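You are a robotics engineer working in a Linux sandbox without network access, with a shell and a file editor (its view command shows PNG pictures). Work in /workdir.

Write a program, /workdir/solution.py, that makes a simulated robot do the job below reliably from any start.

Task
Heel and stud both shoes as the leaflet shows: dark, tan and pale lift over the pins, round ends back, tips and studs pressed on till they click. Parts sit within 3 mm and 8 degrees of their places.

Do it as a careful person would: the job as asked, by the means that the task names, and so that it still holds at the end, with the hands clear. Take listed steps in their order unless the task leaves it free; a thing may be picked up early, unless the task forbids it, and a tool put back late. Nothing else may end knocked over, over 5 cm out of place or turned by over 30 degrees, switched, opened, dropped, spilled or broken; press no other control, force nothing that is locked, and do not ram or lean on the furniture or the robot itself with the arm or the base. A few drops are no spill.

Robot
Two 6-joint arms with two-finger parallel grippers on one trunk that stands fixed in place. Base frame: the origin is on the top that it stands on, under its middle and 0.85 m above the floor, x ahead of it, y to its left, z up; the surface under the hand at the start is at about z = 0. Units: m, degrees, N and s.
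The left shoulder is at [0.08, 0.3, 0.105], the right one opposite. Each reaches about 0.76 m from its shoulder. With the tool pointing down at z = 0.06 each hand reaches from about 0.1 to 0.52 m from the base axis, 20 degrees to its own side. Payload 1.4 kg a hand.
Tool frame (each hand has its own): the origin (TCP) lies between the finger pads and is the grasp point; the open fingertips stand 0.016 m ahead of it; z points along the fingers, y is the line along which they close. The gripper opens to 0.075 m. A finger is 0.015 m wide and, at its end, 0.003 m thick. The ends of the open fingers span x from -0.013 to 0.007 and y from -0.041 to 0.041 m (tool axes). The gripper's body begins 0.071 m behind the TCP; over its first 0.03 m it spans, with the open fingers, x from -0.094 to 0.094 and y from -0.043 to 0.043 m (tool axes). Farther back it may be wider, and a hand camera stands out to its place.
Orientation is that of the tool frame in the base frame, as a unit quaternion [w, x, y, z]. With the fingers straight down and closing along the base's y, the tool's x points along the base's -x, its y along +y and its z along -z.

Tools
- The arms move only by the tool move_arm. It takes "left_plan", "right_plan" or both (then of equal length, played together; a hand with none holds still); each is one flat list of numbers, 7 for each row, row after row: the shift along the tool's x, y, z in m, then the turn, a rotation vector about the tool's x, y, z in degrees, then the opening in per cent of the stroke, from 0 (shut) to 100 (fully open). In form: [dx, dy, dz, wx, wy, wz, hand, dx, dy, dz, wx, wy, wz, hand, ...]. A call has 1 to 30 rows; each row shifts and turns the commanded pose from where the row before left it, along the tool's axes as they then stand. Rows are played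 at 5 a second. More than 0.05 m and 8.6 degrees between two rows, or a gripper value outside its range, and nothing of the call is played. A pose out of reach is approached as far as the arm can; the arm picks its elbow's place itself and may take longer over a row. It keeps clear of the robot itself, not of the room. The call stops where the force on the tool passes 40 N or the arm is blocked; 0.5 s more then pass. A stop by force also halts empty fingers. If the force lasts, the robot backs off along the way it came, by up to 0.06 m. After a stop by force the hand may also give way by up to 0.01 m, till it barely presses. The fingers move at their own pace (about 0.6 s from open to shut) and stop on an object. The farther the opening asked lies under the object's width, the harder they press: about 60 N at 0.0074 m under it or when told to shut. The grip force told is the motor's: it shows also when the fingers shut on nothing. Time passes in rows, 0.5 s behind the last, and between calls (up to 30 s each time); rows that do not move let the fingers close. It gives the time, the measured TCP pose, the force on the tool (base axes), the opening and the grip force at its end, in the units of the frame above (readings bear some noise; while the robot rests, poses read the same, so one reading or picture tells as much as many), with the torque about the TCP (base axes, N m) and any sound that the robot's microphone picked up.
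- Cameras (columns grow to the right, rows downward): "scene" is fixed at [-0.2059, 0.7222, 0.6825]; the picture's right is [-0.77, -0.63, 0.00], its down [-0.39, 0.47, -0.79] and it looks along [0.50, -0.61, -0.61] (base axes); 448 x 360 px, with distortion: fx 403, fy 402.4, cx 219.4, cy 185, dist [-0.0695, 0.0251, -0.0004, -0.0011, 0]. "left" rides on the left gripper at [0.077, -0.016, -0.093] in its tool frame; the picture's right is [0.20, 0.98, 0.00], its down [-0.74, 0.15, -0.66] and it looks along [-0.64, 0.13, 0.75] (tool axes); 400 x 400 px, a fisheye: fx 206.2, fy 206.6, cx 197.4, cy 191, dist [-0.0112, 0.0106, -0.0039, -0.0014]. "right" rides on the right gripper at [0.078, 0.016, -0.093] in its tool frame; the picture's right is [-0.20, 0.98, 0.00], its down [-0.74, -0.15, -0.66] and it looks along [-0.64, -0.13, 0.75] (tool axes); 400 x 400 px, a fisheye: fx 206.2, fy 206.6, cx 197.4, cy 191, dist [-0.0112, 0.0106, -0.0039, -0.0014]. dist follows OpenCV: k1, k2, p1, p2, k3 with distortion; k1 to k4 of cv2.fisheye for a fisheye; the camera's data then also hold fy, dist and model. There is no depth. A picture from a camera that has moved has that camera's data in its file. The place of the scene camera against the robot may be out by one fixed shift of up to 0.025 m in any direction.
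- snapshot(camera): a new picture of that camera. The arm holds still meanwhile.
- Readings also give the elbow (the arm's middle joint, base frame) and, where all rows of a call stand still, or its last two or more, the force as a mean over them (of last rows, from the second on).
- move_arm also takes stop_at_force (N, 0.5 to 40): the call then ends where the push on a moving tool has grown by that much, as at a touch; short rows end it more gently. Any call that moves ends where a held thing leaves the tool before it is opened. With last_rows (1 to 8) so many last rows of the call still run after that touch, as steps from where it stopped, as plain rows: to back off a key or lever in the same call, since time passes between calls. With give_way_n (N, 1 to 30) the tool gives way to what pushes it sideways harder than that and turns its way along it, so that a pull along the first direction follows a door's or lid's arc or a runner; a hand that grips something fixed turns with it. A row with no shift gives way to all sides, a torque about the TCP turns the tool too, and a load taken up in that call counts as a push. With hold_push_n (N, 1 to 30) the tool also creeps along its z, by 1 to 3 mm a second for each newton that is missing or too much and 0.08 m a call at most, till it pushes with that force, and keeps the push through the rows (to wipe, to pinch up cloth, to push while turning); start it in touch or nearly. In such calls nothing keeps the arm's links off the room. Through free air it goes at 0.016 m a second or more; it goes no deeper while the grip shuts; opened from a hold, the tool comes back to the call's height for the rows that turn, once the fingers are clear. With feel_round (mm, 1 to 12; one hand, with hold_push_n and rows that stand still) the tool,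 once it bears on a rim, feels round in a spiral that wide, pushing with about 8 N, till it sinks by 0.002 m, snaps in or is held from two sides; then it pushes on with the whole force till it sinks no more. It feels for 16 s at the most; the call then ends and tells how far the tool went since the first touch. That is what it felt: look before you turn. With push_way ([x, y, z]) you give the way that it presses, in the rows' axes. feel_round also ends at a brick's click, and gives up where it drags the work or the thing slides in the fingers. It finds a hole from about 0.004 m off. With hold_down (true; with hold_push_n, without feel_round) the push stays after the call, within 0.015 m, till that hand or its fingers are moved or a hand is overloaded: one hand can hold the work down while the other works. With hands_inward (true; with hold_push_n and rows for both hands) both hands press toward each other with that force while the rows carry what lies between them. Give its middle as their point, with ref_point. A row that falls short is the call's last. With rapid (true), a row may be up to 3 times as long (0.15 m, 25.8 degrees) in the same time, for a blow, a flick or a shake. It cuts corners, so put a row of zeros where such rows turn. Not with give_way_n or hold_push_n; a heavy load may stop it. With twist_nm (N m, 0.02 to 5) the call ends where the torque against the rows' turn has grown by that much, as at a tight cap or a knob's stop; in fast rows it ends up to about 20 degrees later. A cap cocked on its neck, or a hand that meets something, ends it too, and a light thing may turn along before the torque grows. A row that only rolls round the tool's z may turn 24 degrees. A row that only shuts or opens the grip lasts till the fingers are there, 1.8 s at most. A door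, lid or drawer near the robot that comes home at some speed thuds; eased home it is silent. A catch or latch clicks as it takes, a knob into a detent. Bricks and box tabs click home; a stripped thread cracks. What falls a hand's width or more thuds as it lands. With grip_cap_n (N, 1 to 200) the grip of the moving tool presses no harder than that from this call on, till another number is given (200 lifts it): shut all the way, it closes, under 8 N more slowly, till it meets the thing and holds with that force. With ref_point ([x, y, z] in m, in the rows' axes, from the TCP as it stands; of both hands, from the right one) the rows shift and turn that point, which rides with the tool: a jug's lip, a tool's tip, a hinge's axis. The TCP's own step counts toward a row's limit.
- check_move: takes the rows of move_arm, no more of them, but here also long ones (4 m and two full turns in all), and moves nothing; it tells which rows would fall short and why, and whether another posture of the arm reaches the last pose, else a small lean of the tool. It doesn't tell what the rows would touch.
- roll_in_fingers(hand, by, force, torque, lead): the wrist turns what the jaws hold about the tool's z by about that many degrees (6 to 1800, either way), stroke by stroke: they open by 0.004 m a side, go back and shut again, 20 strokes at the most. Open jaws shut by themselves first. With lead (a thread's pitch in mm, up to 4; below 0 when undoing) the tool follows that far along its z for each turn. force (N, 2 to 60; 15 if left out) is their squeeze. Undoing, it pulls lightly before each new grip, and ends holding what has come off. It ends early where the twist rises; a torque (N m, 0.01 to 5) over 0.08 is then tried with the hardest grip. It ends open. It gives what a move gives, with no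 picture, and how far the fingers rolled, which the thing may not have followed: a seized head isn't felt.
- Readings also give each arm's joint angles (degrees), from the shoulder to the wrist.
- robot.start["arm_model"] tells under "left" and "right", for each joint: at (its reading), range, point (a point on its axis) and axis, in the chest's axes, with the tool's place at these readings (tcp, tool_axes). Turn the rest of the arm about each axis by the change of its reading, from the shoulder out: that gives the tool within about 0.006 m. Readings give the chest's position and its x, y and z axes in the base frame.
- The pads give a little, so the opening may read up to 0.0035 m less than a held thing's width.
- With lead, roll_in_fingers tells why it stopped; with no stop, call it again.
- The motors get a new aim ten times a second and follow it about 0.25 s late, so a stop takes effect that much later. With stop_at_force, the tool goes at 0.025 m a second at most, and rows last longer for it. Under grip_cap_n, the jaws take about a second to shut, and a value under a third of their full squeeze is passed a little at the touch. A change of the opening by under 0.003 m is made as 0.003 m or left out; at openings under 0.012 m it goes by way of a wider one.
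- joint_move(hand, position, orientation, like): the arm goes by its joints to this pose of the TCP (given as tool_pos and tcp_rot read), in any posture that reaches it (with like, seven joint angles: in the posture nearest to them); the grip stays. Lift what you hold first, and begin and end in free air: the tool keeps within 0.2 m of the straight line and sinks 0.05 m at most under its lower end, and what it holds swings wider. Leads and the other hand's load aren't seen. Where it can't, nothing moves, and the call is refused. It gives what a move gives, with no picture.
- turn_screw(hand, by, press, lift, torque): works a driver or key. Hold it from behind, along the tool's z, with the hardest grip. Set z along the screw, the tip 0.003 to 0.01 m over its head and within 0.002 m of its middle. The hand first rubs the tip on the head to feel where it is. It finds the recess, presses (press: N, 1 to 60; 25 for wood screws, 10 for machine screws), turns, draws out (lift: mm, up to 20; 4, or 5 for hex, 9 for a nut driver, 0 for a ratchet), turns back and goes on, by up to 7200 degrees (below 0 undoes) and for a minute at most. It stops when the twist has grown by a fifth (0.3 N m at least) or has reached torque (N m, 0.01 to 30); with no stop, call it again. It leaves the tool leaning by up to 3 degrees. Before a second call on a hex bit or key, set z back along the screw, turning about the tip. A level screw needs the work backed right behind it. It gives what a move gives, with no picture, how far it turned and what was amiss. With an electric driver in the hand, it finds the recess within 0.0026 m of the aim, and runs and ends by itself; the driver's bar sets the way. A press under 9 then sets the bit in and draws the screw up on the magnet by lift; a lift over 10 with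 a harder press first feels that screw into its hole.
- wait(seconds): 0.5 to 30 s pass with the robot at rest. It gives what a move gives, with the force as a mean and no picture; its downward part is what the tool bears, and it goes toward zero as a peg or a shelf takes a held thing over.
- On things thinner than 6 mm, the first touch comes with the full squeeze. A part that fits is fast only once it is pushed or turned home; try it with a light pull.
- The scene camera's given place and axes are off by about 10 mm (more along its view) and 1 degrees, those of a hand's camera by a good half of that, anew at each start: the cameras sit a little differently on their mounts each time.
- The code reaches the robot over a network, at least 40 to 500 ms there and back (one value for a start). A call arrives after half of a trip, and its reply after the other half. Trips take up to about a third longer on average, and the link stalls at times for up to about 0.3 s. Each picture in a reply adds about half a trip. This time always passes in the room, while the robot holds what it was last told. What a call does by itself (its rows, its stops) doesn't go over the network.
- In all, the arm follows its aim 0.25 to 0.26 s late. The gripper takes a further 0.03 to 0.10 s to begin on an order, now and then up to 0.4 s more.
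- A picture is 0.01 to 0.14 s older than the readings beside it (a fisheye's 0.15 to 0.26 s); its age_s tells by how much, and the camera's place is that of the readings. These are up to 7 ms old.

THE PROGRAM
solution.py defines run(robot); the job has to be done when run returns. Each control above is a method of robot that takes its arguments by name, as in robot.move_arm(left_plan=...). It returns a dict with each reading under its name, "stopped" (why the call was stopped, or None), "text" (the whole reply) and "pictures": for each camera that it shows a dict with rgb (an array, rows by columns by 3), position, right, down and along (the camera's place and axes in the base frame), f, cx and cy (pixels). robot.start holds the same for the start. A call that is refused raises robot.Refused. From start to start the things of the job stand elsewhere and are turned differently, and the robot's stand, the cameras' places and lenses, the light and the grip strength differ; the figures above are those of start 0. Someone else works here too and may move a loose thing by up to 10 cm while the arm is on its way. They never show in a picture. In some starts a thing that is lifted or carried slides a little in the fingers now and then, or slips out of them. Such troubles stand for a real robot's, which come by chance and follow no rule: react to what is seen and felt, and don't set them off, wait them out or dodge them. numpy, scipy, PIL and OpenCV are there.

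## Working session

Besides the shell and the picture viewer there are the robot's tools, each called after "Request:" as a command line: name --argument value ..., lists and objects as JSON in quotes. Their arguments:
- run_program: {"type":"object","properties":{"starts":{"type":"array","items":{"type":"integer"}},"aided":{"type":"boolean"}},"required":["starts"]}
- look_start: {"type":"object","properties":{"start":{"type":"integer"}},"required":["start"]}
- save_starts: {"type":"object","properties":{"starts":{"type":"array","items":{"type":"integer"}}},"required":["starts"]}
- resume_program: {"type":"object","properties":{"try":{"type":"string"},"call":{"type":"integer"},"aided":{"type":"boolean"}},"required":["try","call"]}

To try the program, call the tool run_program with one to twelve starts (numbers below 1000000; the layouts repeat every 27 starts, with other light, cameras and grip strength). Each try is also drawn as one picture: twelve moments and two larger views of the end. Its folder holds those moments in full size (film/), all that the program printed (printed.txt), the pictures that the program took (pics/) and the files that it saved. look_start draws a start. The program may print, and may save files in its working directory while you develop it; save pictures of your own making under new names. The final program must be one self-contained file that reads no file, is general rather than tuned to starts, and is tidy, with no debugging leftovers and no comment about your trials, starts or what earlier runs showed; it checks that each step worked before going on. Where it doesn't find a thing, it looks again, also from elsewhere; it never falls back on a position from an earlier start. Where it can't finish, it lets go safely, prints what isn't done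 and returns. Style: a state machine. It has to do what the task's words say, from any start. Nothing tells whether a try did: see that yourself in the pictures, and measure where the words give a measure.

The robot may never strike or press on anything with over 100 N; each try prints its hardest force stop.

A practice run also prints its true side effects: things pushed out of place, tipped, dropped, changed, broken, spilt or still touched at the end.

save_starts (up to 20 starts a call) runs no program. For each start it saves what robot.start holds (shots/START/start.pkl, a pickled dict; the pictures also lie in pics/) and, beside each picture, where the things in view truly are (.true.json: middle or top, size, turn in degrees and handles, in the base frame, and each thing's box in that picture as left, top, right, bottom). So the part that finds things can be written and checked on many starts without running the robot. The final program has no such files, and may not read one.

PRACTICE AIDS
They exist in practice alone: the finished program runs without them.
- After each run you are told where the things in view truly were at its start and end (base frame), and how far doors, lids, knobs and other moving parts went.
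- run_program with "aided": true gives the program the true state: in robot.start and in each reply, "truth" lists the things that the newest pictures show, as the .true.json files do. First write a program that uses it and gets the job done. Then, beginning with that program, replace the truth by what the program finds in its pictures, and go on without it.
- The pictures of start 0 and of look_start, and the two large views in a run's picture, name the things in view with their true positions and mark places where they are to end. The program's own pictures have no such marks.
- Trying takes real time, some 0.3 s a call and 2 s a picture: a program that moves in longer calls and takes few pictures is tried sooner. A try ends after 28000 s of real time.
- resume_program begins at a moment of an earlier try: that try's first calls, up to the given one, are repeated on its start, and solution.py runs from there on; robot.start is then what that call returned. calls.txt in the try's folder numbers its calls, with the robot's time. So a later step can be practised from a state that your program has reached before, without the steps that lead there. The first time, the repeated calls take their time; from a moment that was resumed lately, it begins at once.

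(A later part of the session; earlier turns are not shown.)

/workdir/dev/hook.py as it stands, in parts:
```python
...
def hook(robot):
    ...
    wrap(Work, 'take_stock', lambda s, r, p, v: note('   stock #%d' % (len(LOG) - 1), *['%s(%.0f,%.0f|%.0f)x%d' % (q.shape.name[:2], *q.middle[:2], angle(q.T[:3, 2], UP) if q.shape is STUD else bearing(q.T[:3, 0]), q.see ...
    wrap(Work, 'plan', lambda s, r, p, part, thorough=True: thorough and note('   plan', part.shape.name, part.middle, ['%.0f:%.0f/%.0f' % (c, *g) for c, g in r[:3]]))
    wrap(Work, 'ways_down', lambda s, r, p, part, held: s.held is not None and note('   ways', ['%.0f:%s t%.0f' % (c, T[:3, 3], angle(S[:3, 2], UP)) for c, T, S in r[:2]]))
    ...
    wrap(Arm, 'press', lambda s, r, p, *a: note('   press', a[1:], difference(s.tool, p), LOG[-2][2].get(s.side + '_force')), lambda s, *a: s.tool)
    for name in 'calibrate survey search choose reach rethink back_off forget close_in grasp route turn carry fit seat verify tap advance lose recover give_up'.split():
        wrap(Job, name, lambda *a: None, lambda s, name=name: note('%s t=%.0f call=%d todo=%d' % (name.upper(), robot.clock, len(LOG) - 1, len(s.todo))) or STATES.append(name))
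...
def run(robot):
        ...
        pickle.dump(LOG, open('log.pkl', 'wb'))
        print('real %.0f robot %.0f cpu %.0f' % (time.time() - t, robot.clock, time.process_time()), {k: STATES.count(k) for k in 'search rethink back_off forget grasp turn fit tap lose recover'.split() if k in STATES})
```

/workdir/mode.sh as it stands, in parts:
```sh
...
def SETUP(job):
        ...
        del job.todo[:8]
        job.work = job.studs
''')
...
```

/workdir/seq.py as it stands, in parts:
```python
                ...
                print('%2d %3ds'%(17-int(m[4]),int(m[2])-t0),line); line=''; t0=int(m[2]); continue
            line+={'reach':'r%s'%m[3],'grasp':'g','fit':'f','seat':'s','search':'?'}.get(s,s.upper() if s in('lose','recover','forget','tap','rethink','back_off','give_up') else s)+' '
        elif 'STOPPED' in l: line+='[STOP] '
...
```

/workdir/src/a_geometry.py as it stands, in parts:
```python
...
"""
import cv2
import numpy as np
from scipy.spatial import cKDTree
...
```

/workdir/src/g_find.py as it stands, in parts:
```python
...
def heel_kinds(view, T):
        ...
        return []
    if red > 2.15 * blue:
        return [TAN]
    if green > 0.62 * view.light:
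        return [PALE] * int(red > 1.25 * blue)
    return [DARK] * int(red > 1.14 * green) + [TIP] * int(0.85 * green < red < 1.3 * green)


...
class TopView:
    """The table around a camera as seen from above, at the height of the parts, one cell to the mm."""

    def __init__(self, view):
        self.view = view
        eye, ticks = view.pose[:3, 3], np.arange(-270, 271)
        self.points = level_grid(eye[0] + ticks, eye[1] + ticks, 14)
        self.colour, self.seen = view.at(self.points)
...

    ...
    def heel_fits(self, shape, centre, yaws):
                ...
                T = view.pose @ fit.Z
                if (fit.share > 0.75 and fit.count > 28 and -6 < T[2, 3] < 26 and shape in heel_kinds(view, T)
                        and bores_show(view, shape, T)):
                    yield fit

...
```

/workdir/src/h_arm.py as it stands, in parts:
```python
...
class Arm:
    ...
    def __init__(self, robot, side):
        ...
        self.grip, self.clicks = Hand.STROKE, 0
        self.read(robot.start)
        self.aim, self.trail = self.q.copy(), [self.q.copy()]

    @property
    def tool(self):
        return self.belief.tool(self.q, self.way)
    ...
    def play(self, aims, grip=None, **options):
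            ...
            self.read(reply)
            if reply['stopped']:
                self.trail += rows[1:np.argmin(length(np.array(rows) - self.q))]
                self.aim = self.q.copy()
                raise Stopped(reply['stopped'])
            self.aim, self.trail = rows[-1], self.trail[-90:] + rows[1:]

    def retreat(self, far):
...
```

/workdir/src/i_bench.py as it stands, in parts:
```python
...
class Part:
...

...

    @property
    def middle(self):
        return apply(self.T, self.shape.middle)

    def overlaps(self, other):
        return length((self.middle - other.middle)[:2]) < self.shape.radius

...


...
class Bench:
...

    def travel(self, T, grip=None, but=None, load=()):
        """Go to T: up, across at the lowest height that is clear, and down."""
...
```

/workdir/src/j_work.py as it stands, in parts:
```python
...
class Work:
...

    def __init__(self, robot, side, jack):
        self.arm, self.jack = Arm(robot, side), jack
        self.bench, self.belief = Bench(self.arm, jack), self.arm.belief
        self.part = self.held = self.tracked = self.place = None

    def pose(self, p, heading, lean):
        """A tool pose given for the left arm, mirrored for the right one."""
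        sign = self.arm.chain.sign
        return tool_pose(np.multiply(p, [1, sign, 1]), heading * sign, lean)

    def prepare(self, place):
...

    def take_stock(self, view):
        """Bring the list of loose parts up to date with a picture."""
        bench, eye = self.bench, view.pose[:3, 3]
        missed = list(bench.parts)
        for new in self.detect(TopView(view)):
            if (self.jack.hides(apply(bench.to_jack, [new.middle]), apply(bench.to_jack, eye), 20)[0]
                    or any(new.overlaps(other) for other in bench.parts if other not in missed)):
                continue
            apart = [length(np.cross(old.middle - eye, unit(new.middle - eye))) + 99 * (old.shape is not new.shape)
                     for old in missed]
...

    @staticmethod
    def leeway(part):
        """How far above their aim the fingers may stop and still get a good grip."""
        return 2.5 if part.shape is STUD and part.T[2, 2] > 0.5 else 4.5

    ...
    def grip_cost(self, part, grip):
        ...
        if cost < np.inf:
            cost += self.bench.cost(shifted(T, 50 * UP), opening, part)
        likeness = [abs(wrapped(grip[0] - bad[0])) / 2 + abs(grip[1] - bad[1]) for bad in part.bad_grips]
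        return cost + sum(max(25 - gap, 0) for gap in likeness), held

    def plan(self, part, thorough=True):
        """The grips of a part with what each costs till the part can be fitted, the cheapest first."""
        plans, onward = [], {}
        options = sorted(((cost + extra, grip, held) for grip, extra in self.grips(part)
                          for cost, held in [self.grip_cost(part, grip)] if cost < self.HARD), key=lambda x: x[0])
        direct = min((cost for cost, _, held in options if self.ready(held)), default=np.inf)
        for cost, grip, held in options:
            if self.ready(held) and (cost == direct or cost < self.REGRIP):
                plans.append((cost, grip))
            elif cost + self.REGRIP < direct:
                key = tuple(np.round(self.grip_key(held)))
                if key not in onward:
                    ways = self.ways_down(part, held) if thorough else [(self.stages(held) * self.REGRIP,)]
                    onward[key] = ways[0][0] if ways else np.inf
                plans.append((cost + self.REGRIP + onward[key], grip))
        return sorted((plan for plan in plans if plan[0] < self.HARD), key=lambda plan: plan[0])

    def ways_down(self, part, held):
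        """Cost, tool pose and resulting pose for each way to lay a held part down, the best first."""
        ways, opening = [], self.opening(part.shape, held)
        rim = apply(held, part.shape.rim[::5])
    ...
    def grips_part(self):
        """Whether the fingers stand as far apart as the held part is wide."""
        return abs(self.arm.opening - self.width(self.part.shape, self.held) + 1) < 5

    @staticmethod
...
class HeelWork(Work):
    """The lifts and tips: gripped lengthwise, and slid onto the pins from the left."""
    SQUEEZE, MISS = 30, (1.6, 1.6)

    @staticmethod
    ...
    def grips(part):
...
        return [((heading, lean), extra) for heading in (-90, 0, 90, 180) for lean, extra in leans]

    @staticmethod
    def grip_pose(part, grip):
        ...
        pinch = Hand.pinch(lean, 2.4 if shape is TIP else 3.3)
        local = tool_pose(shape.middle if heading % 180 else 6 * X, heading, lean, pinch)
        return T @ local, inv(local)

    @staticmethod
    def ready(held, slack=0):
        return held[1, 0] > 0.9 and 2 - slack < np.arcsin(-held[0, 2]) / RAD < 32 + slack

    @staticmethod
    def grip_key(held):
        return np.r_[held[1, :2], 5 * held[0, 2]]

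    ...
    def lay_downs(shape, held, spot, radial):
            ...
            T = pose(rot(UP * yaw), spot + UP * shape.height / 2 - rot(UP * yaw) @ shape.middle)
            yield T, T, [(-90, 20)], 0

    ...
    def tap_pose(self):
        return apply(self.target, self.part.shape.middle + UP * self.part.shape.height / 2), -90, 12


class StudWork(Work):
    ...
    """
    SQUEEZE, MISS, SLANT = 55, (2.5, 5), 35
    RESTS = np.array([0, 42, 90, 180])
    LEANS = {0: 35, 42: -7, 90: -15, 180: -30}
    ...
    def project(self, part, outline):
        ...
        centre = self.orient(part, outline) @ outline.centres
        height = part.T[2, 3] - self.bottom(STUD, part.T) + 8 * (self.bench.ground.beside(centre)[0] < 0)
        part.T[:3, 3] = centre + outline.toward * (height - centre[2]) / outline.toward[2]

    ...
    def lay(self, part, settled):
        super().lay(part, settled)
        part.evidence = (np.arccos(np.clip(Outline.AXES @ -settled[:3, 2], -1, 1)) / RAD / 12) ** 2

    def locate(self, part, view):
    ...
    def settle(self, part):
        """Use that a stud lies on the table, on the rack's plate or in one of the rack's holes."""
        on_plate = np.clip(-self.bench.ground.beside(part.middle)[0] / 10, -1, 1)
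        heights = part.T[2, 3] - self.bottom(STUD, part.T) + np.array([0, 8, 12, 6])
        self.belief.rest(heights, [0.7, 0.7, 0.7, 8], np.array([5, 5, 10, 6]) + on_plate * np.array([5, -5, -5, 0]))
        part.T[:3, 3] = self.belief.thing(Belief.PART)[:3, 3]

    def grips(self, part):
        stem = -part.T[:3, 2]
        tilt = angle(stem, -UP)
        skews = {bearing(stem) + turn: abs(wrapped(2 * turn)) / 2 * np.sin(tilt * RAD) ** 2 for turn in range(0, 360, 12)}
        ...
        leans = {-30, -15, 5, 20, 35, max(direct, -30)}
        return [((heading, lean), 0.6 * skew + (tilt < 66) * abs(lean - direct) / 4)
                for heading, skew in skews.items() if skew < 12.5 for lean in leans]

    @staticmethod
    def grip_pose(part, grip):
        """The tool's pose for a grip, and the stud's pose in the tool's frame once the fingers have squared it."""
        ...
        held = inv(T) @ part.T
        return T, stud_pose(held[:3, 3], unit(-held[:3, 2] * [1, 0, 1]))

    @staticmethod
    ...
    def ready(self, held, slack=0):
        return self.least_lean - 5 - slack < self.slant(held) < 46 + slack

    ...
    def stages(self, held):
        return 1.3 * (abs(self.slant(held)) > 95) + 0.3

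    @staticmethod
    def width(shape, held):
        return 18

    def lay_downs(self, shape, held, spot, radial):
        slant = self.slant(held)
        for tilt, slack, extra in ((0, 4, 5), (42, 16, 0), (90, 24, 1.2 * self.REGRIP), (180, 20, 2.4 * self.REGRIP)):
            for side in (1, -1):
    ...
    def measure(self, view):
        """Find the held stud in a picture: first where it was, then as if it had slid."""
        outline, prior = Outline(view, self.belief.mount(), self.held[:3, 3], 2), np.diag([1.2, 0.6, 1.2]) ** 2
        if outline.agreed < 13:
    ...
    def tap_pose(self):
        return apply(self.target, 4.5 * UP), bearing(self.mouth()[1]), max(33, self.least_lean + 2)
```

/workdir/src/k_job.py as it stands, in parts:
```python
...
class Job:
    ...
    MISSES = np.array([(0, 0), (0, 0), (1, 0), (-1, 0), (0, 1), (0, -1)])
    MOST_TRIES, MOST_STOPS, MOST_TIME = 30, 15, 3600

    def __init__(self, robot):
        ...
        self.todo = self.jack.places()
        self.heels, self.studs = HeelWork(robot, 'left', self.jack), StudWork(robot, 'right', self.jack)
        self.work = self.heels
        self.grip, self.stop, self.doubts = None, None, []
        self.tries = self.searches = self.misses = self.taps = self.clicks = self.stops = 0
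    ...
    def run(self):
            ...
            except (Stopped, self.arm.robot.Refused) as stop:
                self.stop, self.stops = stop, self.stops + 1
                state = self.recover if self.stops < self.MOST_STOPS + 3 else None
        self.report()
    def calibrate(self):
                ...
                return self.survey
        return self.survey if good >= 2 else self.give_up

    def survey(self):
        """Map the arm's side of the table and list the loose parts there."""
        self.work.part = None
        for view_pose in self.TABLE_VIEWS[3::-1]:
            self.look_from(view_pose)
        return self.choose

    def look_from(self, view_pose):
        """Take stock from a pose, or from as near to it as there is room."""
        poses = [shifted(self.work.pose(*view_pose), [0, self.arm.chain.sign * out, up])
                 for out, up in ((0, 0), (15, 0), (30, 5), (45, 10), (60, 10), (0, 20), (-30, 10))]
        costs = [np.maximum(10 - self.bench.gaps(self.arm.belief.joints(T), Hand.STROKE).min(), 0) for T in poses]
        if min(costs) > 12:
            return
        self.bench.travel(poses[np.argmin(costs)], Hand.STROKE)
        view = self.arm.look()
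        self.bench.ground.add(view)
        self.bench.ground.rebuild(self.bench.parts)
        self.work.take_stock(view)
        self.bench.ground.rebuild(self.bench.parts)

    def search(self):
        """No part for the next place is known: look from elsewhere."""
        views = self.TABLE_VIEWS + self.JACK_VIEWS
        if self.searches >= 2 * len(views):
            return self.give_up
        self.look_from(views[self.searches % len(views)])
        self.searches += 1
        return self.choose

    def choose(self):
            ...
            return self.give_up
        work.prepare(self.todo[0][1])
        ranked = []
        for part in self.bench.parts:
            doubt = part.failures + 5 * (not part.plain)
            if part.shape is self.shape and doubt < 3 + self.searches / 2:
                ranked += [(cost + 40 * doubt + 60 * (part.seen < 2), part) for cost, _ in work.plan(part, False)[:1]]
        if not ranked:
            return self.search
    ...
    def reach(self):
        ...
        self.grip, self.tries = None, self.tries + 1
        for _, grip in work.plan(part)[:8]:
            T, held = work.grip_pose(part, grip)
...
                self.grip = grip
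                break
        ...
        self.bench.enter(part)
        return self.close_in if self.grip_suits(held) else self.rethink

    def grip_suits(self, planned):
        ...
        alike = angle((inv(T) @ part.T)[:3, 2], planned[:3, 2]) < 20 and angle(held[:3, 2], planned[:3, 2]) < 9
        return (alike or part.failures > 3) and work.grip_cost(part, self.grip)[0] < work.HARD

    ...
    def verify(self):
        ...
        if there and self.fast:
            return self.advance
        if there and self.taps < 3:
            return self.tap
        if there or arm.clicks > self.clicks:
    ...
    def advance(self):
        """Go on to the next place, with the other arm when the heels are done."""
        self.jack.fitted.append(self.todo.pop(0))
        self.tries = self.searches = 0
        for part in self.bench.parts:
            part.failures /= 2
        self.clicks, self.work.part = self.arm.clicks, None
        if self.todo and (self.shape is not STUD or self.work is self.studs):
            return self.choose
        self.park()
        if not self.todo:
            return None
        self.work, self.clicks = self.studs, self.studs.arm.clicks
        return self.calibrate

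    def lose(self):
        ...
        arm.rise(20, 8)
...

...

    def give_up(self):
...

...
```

```bash
cd /workdir && python3 - <<'E'
import pickle
for d,n in (('024_start16',371),('024_start30',61)):
    L=pickle.load(open(f'runs/{d}/log.pkl','rb')); print([l for l in L[n][2]['text'].split('\n') if 'out of reach' in l], L[n][2]['stopped'])
E
python3 calls.py 024_start16 368 376 0; python3 calls.py 024_start19 760 777 60 | grep -v joint; cat > tmp/t_colour.py <<'E'
exec(open('/workdir/tmp/replay.py').read())
rows=[]
face = np.vstack([f * TIP.rim for f in (0.85, 0.7)] + [np.outer(np.arange(-15, 16, 3), Y)]) + 5 * UP
for d in sorted(glob.glob('/workdir/runs/02[1-9]*/looks.pkl')):
    for r in pickle.load(open(d,'rb')):
        if r['side']!='left' or r['state'] not in('reach','close_in','survey','verify') or r['n']%2: continue
        v=view_of(r); ref=np.percentile(v.colour[v.open],75,axis=0)
        for name,c,tilt,yaw in truths(r,'heel'):
            if 'board' in name or tilt>20 or length(c-v.pose[:3,3])>260 or unit(v.pose[:3,3]-c)[2]<.45: continue
            if c[2]>50 and not (r['state']=='verify' and r['shape'][:3]==(name[:3] if 'lift' in name else 'tip') and length(c-r['tool'][:3,3])<45): continue
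            col,seen=v.at(apply(pose(rot(UP*yaw),c),face*[.8,.8,1]))
            if seen.mean()>.7: rows.append((['da','ta','pa','ru'].index(name[:2]),*np.median(col[seen],0),v.light,*ref,int(r['run'].split('start')[1]),length(c-v.pose[:3,3])))
A=np.array(rows); np.save('/workdir/tmp/colours.npy',A)
for k,n in enumerate(['dark','tan','pale','tip']):
    a=A[A[:,0]==k]; q=[0,1,10,50,90,99,100]; print(n,len(a))
    for t,x in (('r/b',a[:,1]/a[:,3]),('r/g',a[:,1]/a[:,2]),('g/light',a[:,2]/a[:,4])): print('  ',t,np.percentile(x,q))
E
python3 tmp/t_colour.py
```

```text
["right hand out of reach, approached as far as the arm can: row 1 (row 1: the arm can't take that pose from this posture; short by 0.0 m and 3.0 degrees)"] None
["left hand out of reach, approached as far as the arm can: row 1 (row 1: the arm would meet the robot's body; short by 0.003 m and 1.0 degrees)"] None
368 move_ 5 [296. 168. 153.] [63. 32. 62. 47. 90. -0.] [ 0.  1. 16.] 16 
369 move_ 4 [294. 167. 143.] [64. 33. 63. 47. 90. -0.] [ 1.  0. 21.] 16 
370 move_ 4 [297. 172. 157.] [63. 32. 62. 47. 90. -0.] [1. 4. 6.] 16 
371 move_ 1 [298. 172. 158.] [63. 32. 62. 47. 90. -0.] [1. 2. 2.] 27 
372 move_ 5 [294. 166. 165.] [63. 31. 62. 48. 90. -0.] [-2. -6. -4.] 27 
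374 move_ 4 [296. 165. 164.] [63. 38. 47. 60. 90. -0.] [ -6. -10.  -4.] 0 
375 joint 0 [300. 173. 179.] [63. 45. 33. 68. 90. -1.] [-5. -9. -6.] 0 
761 check_move every row is in reach
762 move_ 23 [ 367. -404.  202.] [-28.  17.  68.  90.  64. -33.] [6. 2. 1.] 35 stopped in row 12 (right hand): the force on the tool passed
763 move_ 6 [ 362. -404.  198.] [-28.  17.  69.  90.  65. -32.] [ 4. -1.  4.] 35 right hand out of reach, approached as far as the arm can: r
765 check_move every row is in reach
766 move_ 20 [ 518. -208.   79.] [ 15.  49.  44.  85.  85. -78.] [8. 2. 0.] 35 
769 move_ 18 [ 229. -372.  165.] [-21. -10. 105.  84.  91.  -6.] [4. 1. 2.] 75 
772 check_move every row is in reach
773 move_ 26 [551. -30.  78.] [  40.   56.   42.   70.  118. -115.] [-6. -8. -2.] 35 
776 move_ 20 [ 230. -218.  145.] [ 26. -10. 108.  80.  90.  -2.] [2. 2. 2.] 75 Traceback (most recent call last):
  File "/workdir/tmp/t_colour.py", line 10, in <module>
    if c[2]>50 and not (r['state']=='verify' and r['shape'][:3]==(name[:3] if 'lift' in name else 'tip') and length(c-r['tool'][:3,3])<45): continue
                                                 ~~~~~~~~~~^^^^
TypeError: 'NoneType' object is not subscriptable
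```

```bash
cd /workdir && sed -i "s/r\['state'\]=='verify' and r\['shape'\]/r['state']=='verify' and r['shape'] and r['shape']/" tmp/t_colour.py && cat tmp/h.log | wc -l && python3 tmp/t_colour.py
```

```text
11
dark 192
   r/b [1.29 1.3  1.49 1.72 2.02 2.25 2.26]
   r/g [1.17 1.18 1.29 1.4  1.52 1.6  1.61]
   g/light [0.21 0.22 0.23 0.33 0.39 0.44 0.45]
tan 219
   r/b [2.33 2.46 2.63 2.98 3.43 3.69 3.81]
   r/g [1.48 1.48 1.53 1.61 1.69 1.74 1.76]
   g/light [0.41 0.41 0.48 0.64 0.7  0.74 0.76]
pale 251
   r/b [1.54 1.55 1.58 1.77 1.92 1.95 1.96]
   r/g [1.12 1.14 1.17 1.22 1.28 1.3  1.3 ]
   g/light [0.57 0.66 0.77 0.93 1.03 1.12 1.16]
tip 232
   r/b [0.92 0.93 0.97 1.05 1.13 1.16 1.17]
   r/g [0.96 0.96 0.99 1.03 1.07 1.09 1.1 ]
   g/light [0.1  0.14 0.2  0.25 0.29 0.34 0.38]
```

```bash
cd /workdir && cat > tmp/x.py <<'E'
import numpy as np
np.set_printoptions(precision=2,suppress=True,linewidth=190)
A=np.load('/workdir/tmp/colours.npy'); k=A[:,0]; r,g,b,light,R,G,B=A[:,1:8].T
q=[0,1,10,50,90,99,100]
def show(t,f,kinds):
    print(t)
    for j in kinds: print('   ',j,np.percentile(f[k==j],q))
show('r/b*sqrt(g/l)',r/b*np.sqrt(g/light),(0,1,2))
show('(r-b)/l',(r-b)/light,(0,1,2,3))
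show('r/b / R/B',r/b/(R/B),(0,1,2,3))
show('r/g / R/G',r/g/(R/G),(0,1,2,3))
show('g/l / (r/g)^2',g/light/(r/g)**2,(0,1,2,3))
for s in np.unique(A[:,8]):
    m=A[:,8]==s; print(int(s),*['%.2f'%np.median((r/b)[m&(k==j)]) if (m&(k==j)).any() else '-' for j in range(4)],'%.2f'%np.median((R/B)[m]),end=' | ')
E
python3 tmp/x.py
```

```text
r/b*sqrt(g/l)
    0 [0.72 0.82 0.87 0.96 1.08 1.16 1.17]
    1 [1.98 2.   2.12 2.32 2.54 2.63 2.78]
    2 [1.36 1.42 1.54 1.68 1.81 1.89 1.91]
(r-b)/l
    0 [0.09 0.11 0.14 0.18 0.22 0.26 0.26]
    1 [0.49 0.5  0.55 0.65 0.75 0.79 0.8 ]
    2 [0.32 0.34 0.4  0.47 0.55 0.6  0.63]
    3 [-0.02 -0.02 -0.01  0.01  0.03  0.04  0.04]
r/b / R/B
    0 [0.87 0.87 1.05 1.25 1.57 1.62 1.63]
    1 [1.7  1.84 2.02 2.22 2.62 2.76 2.83]
    2 [1.07 1.09 1.22 1.34 1.44 1.5  1.5 ]
    3 [0.65 0.66 0.72 0.84 0.86 0.88 0.88]
r/g / R/G
    0 [1.01 1.01 1.14 1.24 1.37 1.39 1.4 ]
    1 [1.31 1.35 1.39 1.44 1.53 1.55 1.56]
    2 [0.96 1.01 1.06 1.1  1.14 1.17 1.19]
    3 [0.85 0.86 0.89 0.95 0.97 0.99 1.  ]
g/l / (r/g)^2
    0 [0.09 0.09 0.1  0.16 0.22 0.3  0.31]
    1 [0.14 0.14 0.17 0.25 0.29 0.33 0.34]
    2 [0.36 0.41 0.49 0.61 0.73 0.85 0.87]
    3 [0.08 0.14 0.19 0.23 0.28 0.34 0.4 ]
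2 1.59 2.81 1.60 0.98 1.24 | 4 1.77 3.11 1.80 1.07 1.41 | 7 1.88 2.76 1.70 1.04 1.33 | 8 1.62 2.57 1.56 0.93 1.22 | 9 2.02 2.79 1.85 - 1.33 | 10 1.85 2.94 1.82 1.10 1.34 | 11 1.50 2.62 1.59 0.97 1.20 | 12 1.53 3.44 1.83 1.15 1.37 | 13 1.75 - 1.74 1.04 1.24 | 14 1.87 3.06 1.81 1.07 1.27 | 15 1.64 3.06 1.63 1.05 1.25 | 16 1.71 2.85 1.77 1.07 1.35 | 17 2.02 3.10 1.94 - 1.41 | 18 1.71 3.29 1.73 1.09 1.30 | 19 1.73 2.71 1.74 1.02 1.27 | 24 1.38 3.35 1.90 1.14 1.50 | 27 1.69 3.12 1.78 1.08 1.30 | 28 1.56 3.15 1.72 1.05 1.32 | 29 1.87 2.90 1.80 1.08 1.28 | 30 1.73 - 1.85 - 1.45 | 32 1.69 2.70 1.68 1.02 1.24 | 
```

```bash
cd /workdir/tmp && cat > e2.py <<'E'
from ed import sub
sub('a','import cv2\n','import heapq\nfrom itertools import islice, product\n\nimport cv2\n')
sub('g','''    if red > 2.15 * blue:
        return [TAN]
    if green > 0.62 * view.light:
        return [PALE] * int(red > 1.25 * blue)
    return [DARK] * int(red > 1.14 * green) + [TIP] * int(0.85 * green < red < 1.3 * green)
''','''    if red > 1.39 * green and red * np.sqrt(green / view.light) > 1.5 * blue:
        return [TAN]
    if green > 0.54 * view.light:
        return [PALE] * int(red > 1.25 * blue)
    return [DARK] * int(red > 1.09 * green) + [TIP] * int(0.85 * green < red < 1.3 * green)
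''','''    """The table around a camera as seen from above, at the height of the parts, one cell to the mm."""

    def __init__(self, view):
        self.view = view
''','''    """What lies around a camera as seen from above, at the height of the parts, one cell to the mm."""

    def __init__(self, view, level):
        self.view, self.level = view, level
''','eye[1] + ticks, 14)','eye[1] + ticks, level)',
'''fit.count > 28 and -6 < T[2, 3] < 26 and shape in heel_kinds(view, T)
                        and bores_show''','''fit.count > 28 and -20 < T[2, 3] - self.level < 12
                        and shape in heel_kinds(view, T) and bores_show''')
sub('h','''        self.read(robot.start)
''','''        self.read(robot.start)
        told = (inv(self.chain.fk(self.q)) @ View(robot.start['pictures'][side]).read)[:3, 3]
        if length(told - self.chain.camera[:3, 3]) > 2.5:
            self.chain.camera[:3, 3] = told
''','''            if reply['stopped']:
                self.trail += rows[1:np.argmin(length(np.array(rows) - self.q))]
                self.aim = self.q.copy()
                raise Stopped(reply['stopped'])
            self.aim, self.trail = rows[-1], self.trail[-90:] + rows[1:]
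''','''            short = 'out of reach' in reply['text']
            done = np.argmin(length(np.array(rows) - self.q)) if reply['stopped'] or short else len(rows)
            self.aim = self.q.copy() if reply['stopped'] or short else rows[-1]
            self.trail = self.trail[-90:] + rows[1:done]
            if short and not reply['stopped']:
                self.anchor()
            if reply['stopped'] or short and len(rows) > 2:
                raise Stopped(reply['stopped'] or 'fell short')
''')
s=open('/workdir/src/i_bench.py').read()
s=s[:s.index('    def travel(')]+'''    def way_up(self, T, height, aside):
        """Joint angles that lead from a pose up to a height, and this far toward the middle of the arm's side."""
        toward = unit((self.arm.chain.base + 200 * X - T[:3, 3]) * [1, 1, 0])
        step = aside * toward + max(height - T[2, 3], 0) * UP
        return self.arm.line(shifted(T, step), 30, T) if length(step) > 3 else []

    def travel(self, T, grip=None, load=()):
        """Go to T: up, across at the lowest height that is clear, and down."""
        arm = self.arm
        goal = arm.belief.joints(T)
        if arm.chain.margin(goal) < -8:
            raise Stopped('out of reach')
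        goal, opening = np.clip(goal, Chain.LOW + 1.5, Chain.HIGH - 1.5), max(arm.opening, grip or 0)

        def lack(path):
            return np.array([max(10 - self.gaps(q, opening, load=load).min(), 0) for q in path])

        routes, at_ends = [], lack([arm.q, goal]).max()
        for aside, height in product((0, 70), (0, 50, 75, 105, 140, 175, 200, 225, 250)):
            rise = [arm.q, *self.way_up(arm.tool, height, aside)]
            fall = [goal, *self.way_up(T, height, aside)][::-1]
            across = arm.ramp([rise[-1], fall[0]])
            middle, ends = lack(np.linspace(rise[-1], fall[0], 2 * len(across) + 1)), lack(rise + fall)
            clear = not middle.any() and ends.max() < at_ends + 1
            routes.append((0 if clear else middle @ middle + ends @ ends + height / 10,
                           max(*middle, *ends), rise + across + fall[1:]))
            if clear:
                break
        _, worst, path = min(routes, key=lambda route: route[0])
        if worst > max(at_ends, 10) + 5:
            raise Stopped('no clear way')
        try:
            arm.follow(path[1:-1] + [goal + 0.3 * (path[-2] - goal), goal], grip)
        except Stopped as stop:
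            self.bumps += [arm.q] * stop.struck
            raise
        arm.anchor()
        if np.abs(arm.q - goal).max() > 6:
            arm.aim = arm.q.copy()
            raise Stopped('fell short')
'''
open('/workdir/src/i_bench.py','w').write(s)
s=open('/workdir/src/j_work.py').read()
a,b=s.index('    def plan('),s.index('    def ways_down(')
s=s[:a]+'''    def plan(self, part, thorough=True):
        """Yield the grips of a part with what each costs till the part can be fitted, the cheapest first."""
        grips, onward = dict(self.grips(part)), {}
        helds = {grip: self.grip_pose(part, grip)[1] for grip in grips}
        queue = sorted((extra + self.REGRIP * (not self.ready(helds[grip])), 0, grip) for grip, extra in grips.items())
        while queue and queue[0][0] < self.HARD:
            cost, stage, grip = heapq.heappop(queue)
            held = helds[grip]
            if stage == 0:
                heapq.heappush(queue, (cost + self.grip_cost(part, grip), 1, grip))
            elif stage == 1 and not self.ready(held):
                key = tuple(np.round(self.grip_key(held)))
                if key not in onward:
                    ways = self.ways_down(part, held) if thorough else [(self.stages(held) * self.REGRIP,)]
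                    onward[key] = ways[0][0] if ways else np.inf
                heapq.heappush(queue, (cost + onward[key], 2, grip))
            else:
                yield cost, grip

'''+s[b:]
open('/workdir/src/j_work.py','w').write(s)
sub('j','''    def __init__(self, robot, side, jack):
        self.arm, self.jack = Arm(robot, side), jack
        self.bench, self.belief = Bench(self.arm, jack), self.arm.belief
        self.part = self.held = self.tracked = self.place = None

    def pose(self, p, heading, lean):
        """A tool pose given for the left arm, mirrored for the right one."""
        sign = self.arm.chain.sign
        return tool_pose(np.multiply(p, [1, sign, 1]), heading * sign, lean)
''','''    def __init__(self, bench):
        self.bench, self.arm, self.jack, self.belief = bench, bench.arm, bench.jack, bench.arm.belief
        self.sign = self.arm.chain.sign
        self.part = self.held = self.tracked = self.place = None
        self.levels = {14}

    def pose(self, p, heading, lean):
        """A tool pose given for the left arm, mirrored for the right one."""
        return tool_pose(np.multiply(p, [1, self.sign, 1]), heading * self.sign, lean)
''','''    def take_stock(self, view):
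''','''    def loose_parts(self, view):
        """The parts that a picture shows at the levels where some may lie, without those that are fitted."""
        to_jack, eye = self.bench.to_jack, view.pose[:3, 3]
        for level in self.levels:
            for part in self.detect(TopView(view, level)):
                at = apply(to_jack, part.middle[None])
                fitted = [length(T[:2, 3] - at[0, :2]) < shape.radius + 3 for shape, T in self.jack.fitted
                          if shape is part.shape]
                if not (self.jack.distance(at, False)[0] > 45 or any(fitted) if part.on_shoe
                        else self.jack.hides(at, apply(to_jack, eye), 20)[0]):
                    yield part

    def take_stock(self, view):
''','''        missed = list(bench.parts)
        for new in self.detect(TopView(view)):
            if (self.jack.hides(apply(bench.to_jack, [new.middle]), apply(bench.to_jack, eye), 20)[0]
                    or any(new.overlaps(other) for other in bench.parts if other not in missed)):
                continue
''','''        missed = [part for part in bench.parts if part.shape in self.SHAPES]
        for new in self.loose_parts(view):
            if any(new.overlaps(other) for other in bench.parts if other not in missed):
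                continue
''','''            cost += self.bench.cost(shifted(T, 50 * UP), opening, part)
''','''            cost += 3 * self.bench.cost(shifted(T, 50 * UP), opening, part)
''','''for gap in likeness), held
''','''for gap in likeness)
''','''        return abs(self.arm.opening - self.width(self.part.shape, self.held) + 1) < 5
''','''        return self.least_width() - 6 < self.arm.opening < self.width(self.part.shape, self.held) + 4
''',
'''    """The lifts and tips: gripped lengthwise, and slid onto the pins from the left."""
    SQUEEZE, MISS = 30, (1.6, 1.6)
''','''    """The lifts and tips: gripped lengthwise, and slid onto the pins from the arm's own side."""
    SHAPES, SQUEEZE, MISS = HEELS, 30, (1.6, 1.6)
''','''        leans = (20, 0), (27, 3), (10, 4), (0, 12), (-12, 20), (-25, 30)
        return [((heading, lean), extra) for heading in (-90, 0, 90, 180) for lean, extra in leans]
''','''        """Headings and leans of the hand, each with a cost.  Skew grips serve to get a part out of a corner."""
        leans = (20, 0), (27, 3), (10, 4), (0, 12), (-12, 20), (-22, 28), (-31, 36)
        return [((heading + skew, lean), extra + (40 + abs(skew)) * (skew != 0))
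                for heading, skew, (lean, extra) in product((-90, 0, 90, 180), range(-30, 31, 15), leans)]
''','''        local = tool_pose(shape.middle if heading % 180 else 6 * X, heading, lean, pinch)
        return T @ local, inv(local)

    @staticmethod
    def ready(held, slack=0):
        return held[1, 0] > 0.9 and 2 - slack < np.arcsin(-held[0, 2]) / RAD < 32 + slack
''','''        held = inv(tool_pose(shape.middle if abs(wrapped(2 * heading)) > 90 else 6 * X, heading, lean, pinch))
        across = apply(held, shape.corners)[:, 1]
        held[1, 3] -= (across.min() + across.max()) / 2
        return T @ inv(held), held

    def ready(self, held, slack=0):
        return self.sign * held[1, 0] > 0.98 and 2 - slack < np.arcsin(-held[0, 2]) / RAD < 32 + slack

    def least_width(self):
        return np.ptp(self.part.shape.corners[:, :2], axis=0).min()
''','return np.r_[held[1, :2], 5 * held[0, 2]]','return np.r_[2 * held[1, :2], 5 * held[0, 2]]',
'''    @staticmethod
    def lay_downs(shape, held, spot, radial):
        for yaw in radial + 90 + np.arange(-90, 91, 15):
''','''    def lay_downs(self, shape, held, spot, radial):
        for yaw in radial + 90 * self.sign + np.arange(-90, 91, 15):
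''','yield T, T, [(-90, 20)], 0','yield T, T, [(-90 * self.sign, 20)], 0',
'''self.part.shape.height / 2), -90, 12
''','''self.part.shape.height / 2), -90 * self.sign, 12

    def shoe_views(self):
        """Tool poses that show what lies on the heel, and the height at which it would lie."""
        return [tool_pose(self.target[:3, 3] * [1, 1, 0] + 195 * UP, -90 * self.sign, 25)], Jack.PIN_TOP + 3
''','''    SQUEEZE, MISS, SLANT = 55, (2.5, 5), 35
''','''    SHAPES, SQUEEZE, MISS, SLANT = (STUD,), 55, (2.5, 5), 35
''','''        height = part.T[2, 3] - self.bottom(STUD, part.T) + 8 * (self.bench.ground.beside(centre)[0] < 0)
''','''        ground = Jack.SOLE if part.on_shoe else 8 * (self.bench.ground.beside(centre)[0] < 0)
        height = part.T[2, 3] - self.bottom(STUD, part.T) + ground
''','''        super().lay(part, settled)
        part.evidence = (np.arccos(np.clip(Outline.AXES @ -settled[:3, 2], -1, 1)) / RAD / 12) ** 2
''','''        turned = np.arccos(np.clip(Outline.AXES @ -settled[:3, 2], -1, 1)) / RAD
        part.evidence = (turned / 12) ** 2 * self.square(self.held)
        super().lay(part, settled)
''','''on the rack's plate or in one of the rack's holes."""''','''on the rack's plate, in one of the rack's holes or on a sole."""''',
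'''+ np.array([0, 8, 12, 6])
''','''+ Jack.SOLE * part.on_shoe + np.array([0, 8, 12, 6])
''','''    def grips(self, part):
        stem''','''    def grips(self, part):
        """Headings and leans of the hand, each with a cost.  Skew grips serve to get a stud out of a corner."""
        stem''','''        return [((heading, lean), 0.6 * skew + (tilt < 66) * abs(lean - direct) / 4)
                for heading, skew in skews.items() if skew < 12.5 for lean in leans]

    @staticmethod
    def grip_pose(part, grip):''','''        return [((heading, lean), (0.6 * skew if skew < 12.5 else 70) + (tilt < 66) * abs(lean - direct) / 4)
                for (heading, skew), lean in product(skews.items(), leans)]

    def grip_pose(self, part, grip):''','''        return T, stud_pose(held[:3, 3], unit(-held[:3, 2] * [1, 0, 1]))
''','''        return T, stud_pose(held[:3, 3], unit(-held[:3, 2] * [1, not self.square(held), 1]))

    @staticmethod
    def square(held):
        """Whether the stem is about square to the line along which the fingers close."""
        return abs(held[1, 2]) < 0.35

    def least_width(self):
        return 18 if self.square(self.held) else 10
''','''        return self.least_lean - 5 - slack <''','''        return self.square(held) and self.least_lean - 5 - slack <''',
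'''        return 1.3 * (abs(self.slant(held)) > 95) + 0.3

    @staticmethod
    def width(shape, held):
        return 18
''','''        return 1.3 * (abs(self.slant(held)) > 95) + 0.3

    @staticmethod
    def width(shape, held):
        return 18 + 2 * abs(held[1, 2])
''','''        outline, prior = Outline(view, self.belief.mount(), self.held[:3, 3], 2)''','''        if not self.square(self.held):
            return self.grips_part()
        outline, prior = Outline(view, self.belief.mount(), self.held[:3, 3], 2)''',
'''max(33, self.least_lean + 2)
''','''max(33, self.least_lean + 2)

    def shoe_views(self):
        """Tool poses that show what lies on the soles, and the height at which it would lie."""
        middles = apply(self.belief.thing(Belief.JACK), [[45, shoe * Jack.SPAN, 210] for shoe in (1, -1)])
        return [tool_pose(p, bearing(p - self.arm.chain.base), 45) for p in middles], Jack.SOLE + 9
''')
sub('i','''    def overlaps(self, other):
''','''    @property
    def on_shoe(self):
        return self.T[2, 3] > 80

    def overlaps(self, other):
''')
sub('k','''    MOST_TRIES, MOST_STOPS, MOST_TIME = 30, 15, 3600
''','''    MOST_TRIES, MOST_STOPS, MOST_TIME = 30, 10, 3600
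''','''        self.heels, self.studs = HeelWork(robot, 'left', self.jack), StudWork(robot, 'right', self.jack)
        self.work = self.heels
''','''        self.benches = {side: Bench(Arm(robot, side), self.jack) for side in ('left', 'right')}
        self.side, self.work = 'left', HeelWork(self.benches['left'])
''','''self.stops + 1
''','''self.stops + (1 if getattr(stop, 'struck', False) else 0.4)
''','''        self.work.part = None
        for view_pose in self.TABLE_VIEWS[3::-1]:
            self.look_from(view_pose)
        return self.choose

    def look_from(self, view_pose):
        """Take stock from a pose, or from as near to it as there is room."""
        poses = [shifted(self.work.pose(*view_pose), [0, self.arm.chain.sign * out, up])
                 for out, up in ((0, 0), (15, 0), (30, 5), (45, 10), (60, 10), (0, 20), (-30, 10))]
        costs = [np.maximum(10 - self.bench.gaps(self.arm.belief.joints(T), Hand.STROKE).min(), 0) for T in poses]
        if min(costs) > 12:
            return
        self.bench.travel(poses[np.argmin(costs)], Hand.STROKE)
''','''        self.work.part = None
        for view_pose in self.TABLE_VIEWS[3::-1]:
            self.look_from(self.work.pose(*view_pose))
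        return self.choose

    def inspect(self):
        """A part has got away: see whether it lies on the shoes."""
        poses, level = self.work.shoe_views()
        self.work.part = None
        self.work.levels.add(level)
        for T in poses:
            self.look_from(T)
        return self.survey

    def look_from(self, T):
        """Take stock from a pose, or from as near to it as there is room."""
        poses = [shifted(T, [0, self.work.sign * out, up])
                 for out, up in ((0, 0), (15, 0), (30, 5), (45, 10), (60, 10), (0, 20), (-30, 10))]
        lacks = [np.inf if q is None else max(10 - self.bench.gaps(q, Hand.STROKE).min(), 0)
                 for q in map(self.arm.belief.joints, poses)]
        if min(lacks) > 12:
            return
        self.bench.travel(poses[np.argmin(lacks)], Hand.STROKE)
''','''        """No part for the next place is known: look from elsewhere."""
        views = self.TABLE_VIEWS + self.JACK_VIEWS
        if self.searches >= 2 * len(views):
            return self.give_up
        self.look_from(views[self.searches % len(views)])
        self.searches += 1
        return self.choose
''','''        """No part for the next place is known: look from elsewhere, and at last with the other arm."""
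        views = self.TABLE_VIEWS + self.JACK_VIEWS
        rounds, view = divmod(self.searches, len(views) + 1)
        self.searches += 1
        if view < len(views):
            self.look_from(self.work.pose(*views[view]))
        elif rounds < 2:
            self.side = 'left' if self.side == 'right' else 'right'
        else:
            return self.give_up
        return self.choose

    def change_over(self):
        """Go on with the other arm, or with the other kind of part."""
        if self.side != self.arm.side:
            self.park()
        self.work = (StudWork if self.shape is STUD else HeelWork)(self.benches[self.side])
        self.clicks = self.arm.clicks
        return self.calibrate
''','''        work.prepare(self.todo[0][1])
        ranked = []
        for part in self.bench.parts:
            doubt = part.failures + 5 * (not part.plain)
            if part.shape is self.shape and doubt < 3 + self.searches / 2:
                ranked += [(cost + 40 * doubt + 60 * (part.seen < 2), part) for cost, _ in work.plan(part, False)[:1]]
''','''        if self.side != self.arm.side or self.shape not in work.SHAPES:
            return self.change_over
        work.prepare(self.todo[0][1])
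        ranked = []
        for part in self.bench.parts:
            if part.shape is self.shape and part.plain and part.failures < 3 + self.searches / 2:
                doubt = 40 * part.failures + 60 * (part.seen < 2) - 200 * part.on_shoe
                ranked += [(cost + doubt, part) for cost, _ in islice(work.plan(part, False), 1)]
''','''        for _, grip in work.plan(part)[:8]:
            T, held = work.grip_pose(part, grip)
            if arm.allows([shifted(T, 55 * UP), T, shifted(T, -6 * UP)]):
''','''        inward = unit((arm.chain.base - part.middle) * [1, 1, 0])
        for _, grip in islice(work.plan(part), 30):
            T, held = work.grip_pose(part, grip)
            if arm.allows([shifted(T, 55 * UP), T, shifted(T, 4 * inward - 6 * UP)]):
''','work.grip_cost(part, self.grip)[0] < work.HARD','work.grip_cost(part, self.grip) < work.HARD',
'''            return self.advance
        return self.survey
''','''            return self.advance
        return self.inspect
''','''        self.tries = self.searches = 0
''','''        self.tries = self.searches = self.stops = 0
''','''        if self.todo and (self.shape is not STUD or self.work is self.studs):
            return self.choose
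        self.park()
        if not self.todo:
            return None
        self.work, self.clicks = self.studs, self.studs.arm.clicks
        return self.calibrate
''','''        if not self.todo:
            return self.finish
        self.side = 'right' if self.shape is STUD else 'left'
        return self.choose
''','''"""Go on to the next place, with the other arm when the heels are done."""''','''"""Go on to the next place: the left arm has the heels, the right one the studs."""''',
'return self.verify if near else self.survey','return self.verify if near else self.inspect',
'''    def give_up(self):
        self.park()
''','''    def finish(self):
        """Take the hand clear."""
        self.park()
''')
s=open('/workdir/src/k_job.py').read().replace('self.give_up','self.finish'); open('/workdir/src/k_job.py','w').write(s)
s=open('/workdir/dev/hook.py').read().replace('recover give_up','recover finish inspect change_over').replace("tap lose recover'","tap lose recover change_over'")
a=s.index("    wrap(Work, 'plan'"); b=s.index('\n',a)
s=s[:a]+'''    plan = Work.plan
    def noted(s, part, thorough=True):
        for c, g in plan(s, part, thorough):
            if thorough: note('   plan', part.shape.name, part.middle, '%.0f:%.0f/%.0f' % (c, *g))
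            yield c, g
    Work.plan = noted'''+s[b:]
open('/workdir/dev/hook.py','w').write(s)
sub('dev/../mode.sh','job.work = job.studs',"job.side, job.work = 'right', StudWork(job.benches['right'])")
sub('dev/../seq.py',"'give_up'","'finish','inspect','change_over'")
E
python3 e2.py && cd .. && ./mode.sh 2600 && python3 tmp/dry.py 0 | tail -1 | cut -c1-100
cat > tmp/t_plan.py <<'E'
# t_plan.py run:call ... : plans of the present source for the parts listed at that moment
import sys
args=sys.argv[1:]
exec(open('/workdir/tmp/replay.py').read())
for a in args:
    run,n,*word=a.split(':'); job=replay(run,int(n)); b=renew(job.work.bench); w=(StudWork if job.shape.name=='stud' else HeelWork)(b); w.prepare(job.todo[0][1]); print(a,[p.shape.name[:2]+str(p.middle[:2].round().astype(int)) for p in b.parts])
    for p in b.parts:
        if p.shape.name==job.shape.name and p.plain:
            t=time.time(); P=list(islice(w.plan(p),8)); print(' ',p.middle.round(),['%.0f:%.0f/%.0f'%(c,*g) for c,g in P],'%.1fs'%(time.time()-t))
            if P and P[0][0]>100:
                T,h=w.grip_pose(p,P[0][1]); why(b,T,w.opening(p.shape,h),p,w.bottom(p.shape,p.T)+6); why(b,shifted(T,50*UP),w.opening(p.shape,h),p)
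E
python3 tmp/t_plan.py 024_start30:42 024_start18:350 024_start19:578
```

```text
real 0 robot 4 cpu 1 {}
024_start30:42 ['da[153 357]', 'pa[228 257]', 'ta[312 368]', 'pa[393 385]', 'ti[310 467]', 'ta[390 270]', 'ti[168 468]']
  [153. 357.  11.] ['100:90/-31', '125:150/-12', '126:165/-31', '132:150/-22', '133:105/-31', '135:165/-22', '140:150/-31', '147:120/-31'] 0.5s
024_start18:350 []
024_start19:578 ['st[ 363 -405]', 'st[ 518 -311]', 'st[ 546 -314]', 'st[ 591 -214]', 'st[ 583 -288]']
  [ 363. -405.    9.] ['121:93/-30', '122:81/-30', '127:285/35', '128:273/35', '132:69/-7', '138:105/-30', '145:69/-30', '153:57/-7'] 1.1s
  q [  4.2   15.37 122.82  42.79 120.65 -91.82] cost 2
  ball [ 7.   19.18 15.7 ] at [ 344.55 -415.05   11.61] gap -0.0 things 191.0 beside [ 54.    58.   168.05 203.1  528.73]
  q [  4.21  10.05 116.53  54.39 120.65 -91.8 ] cost 2
```

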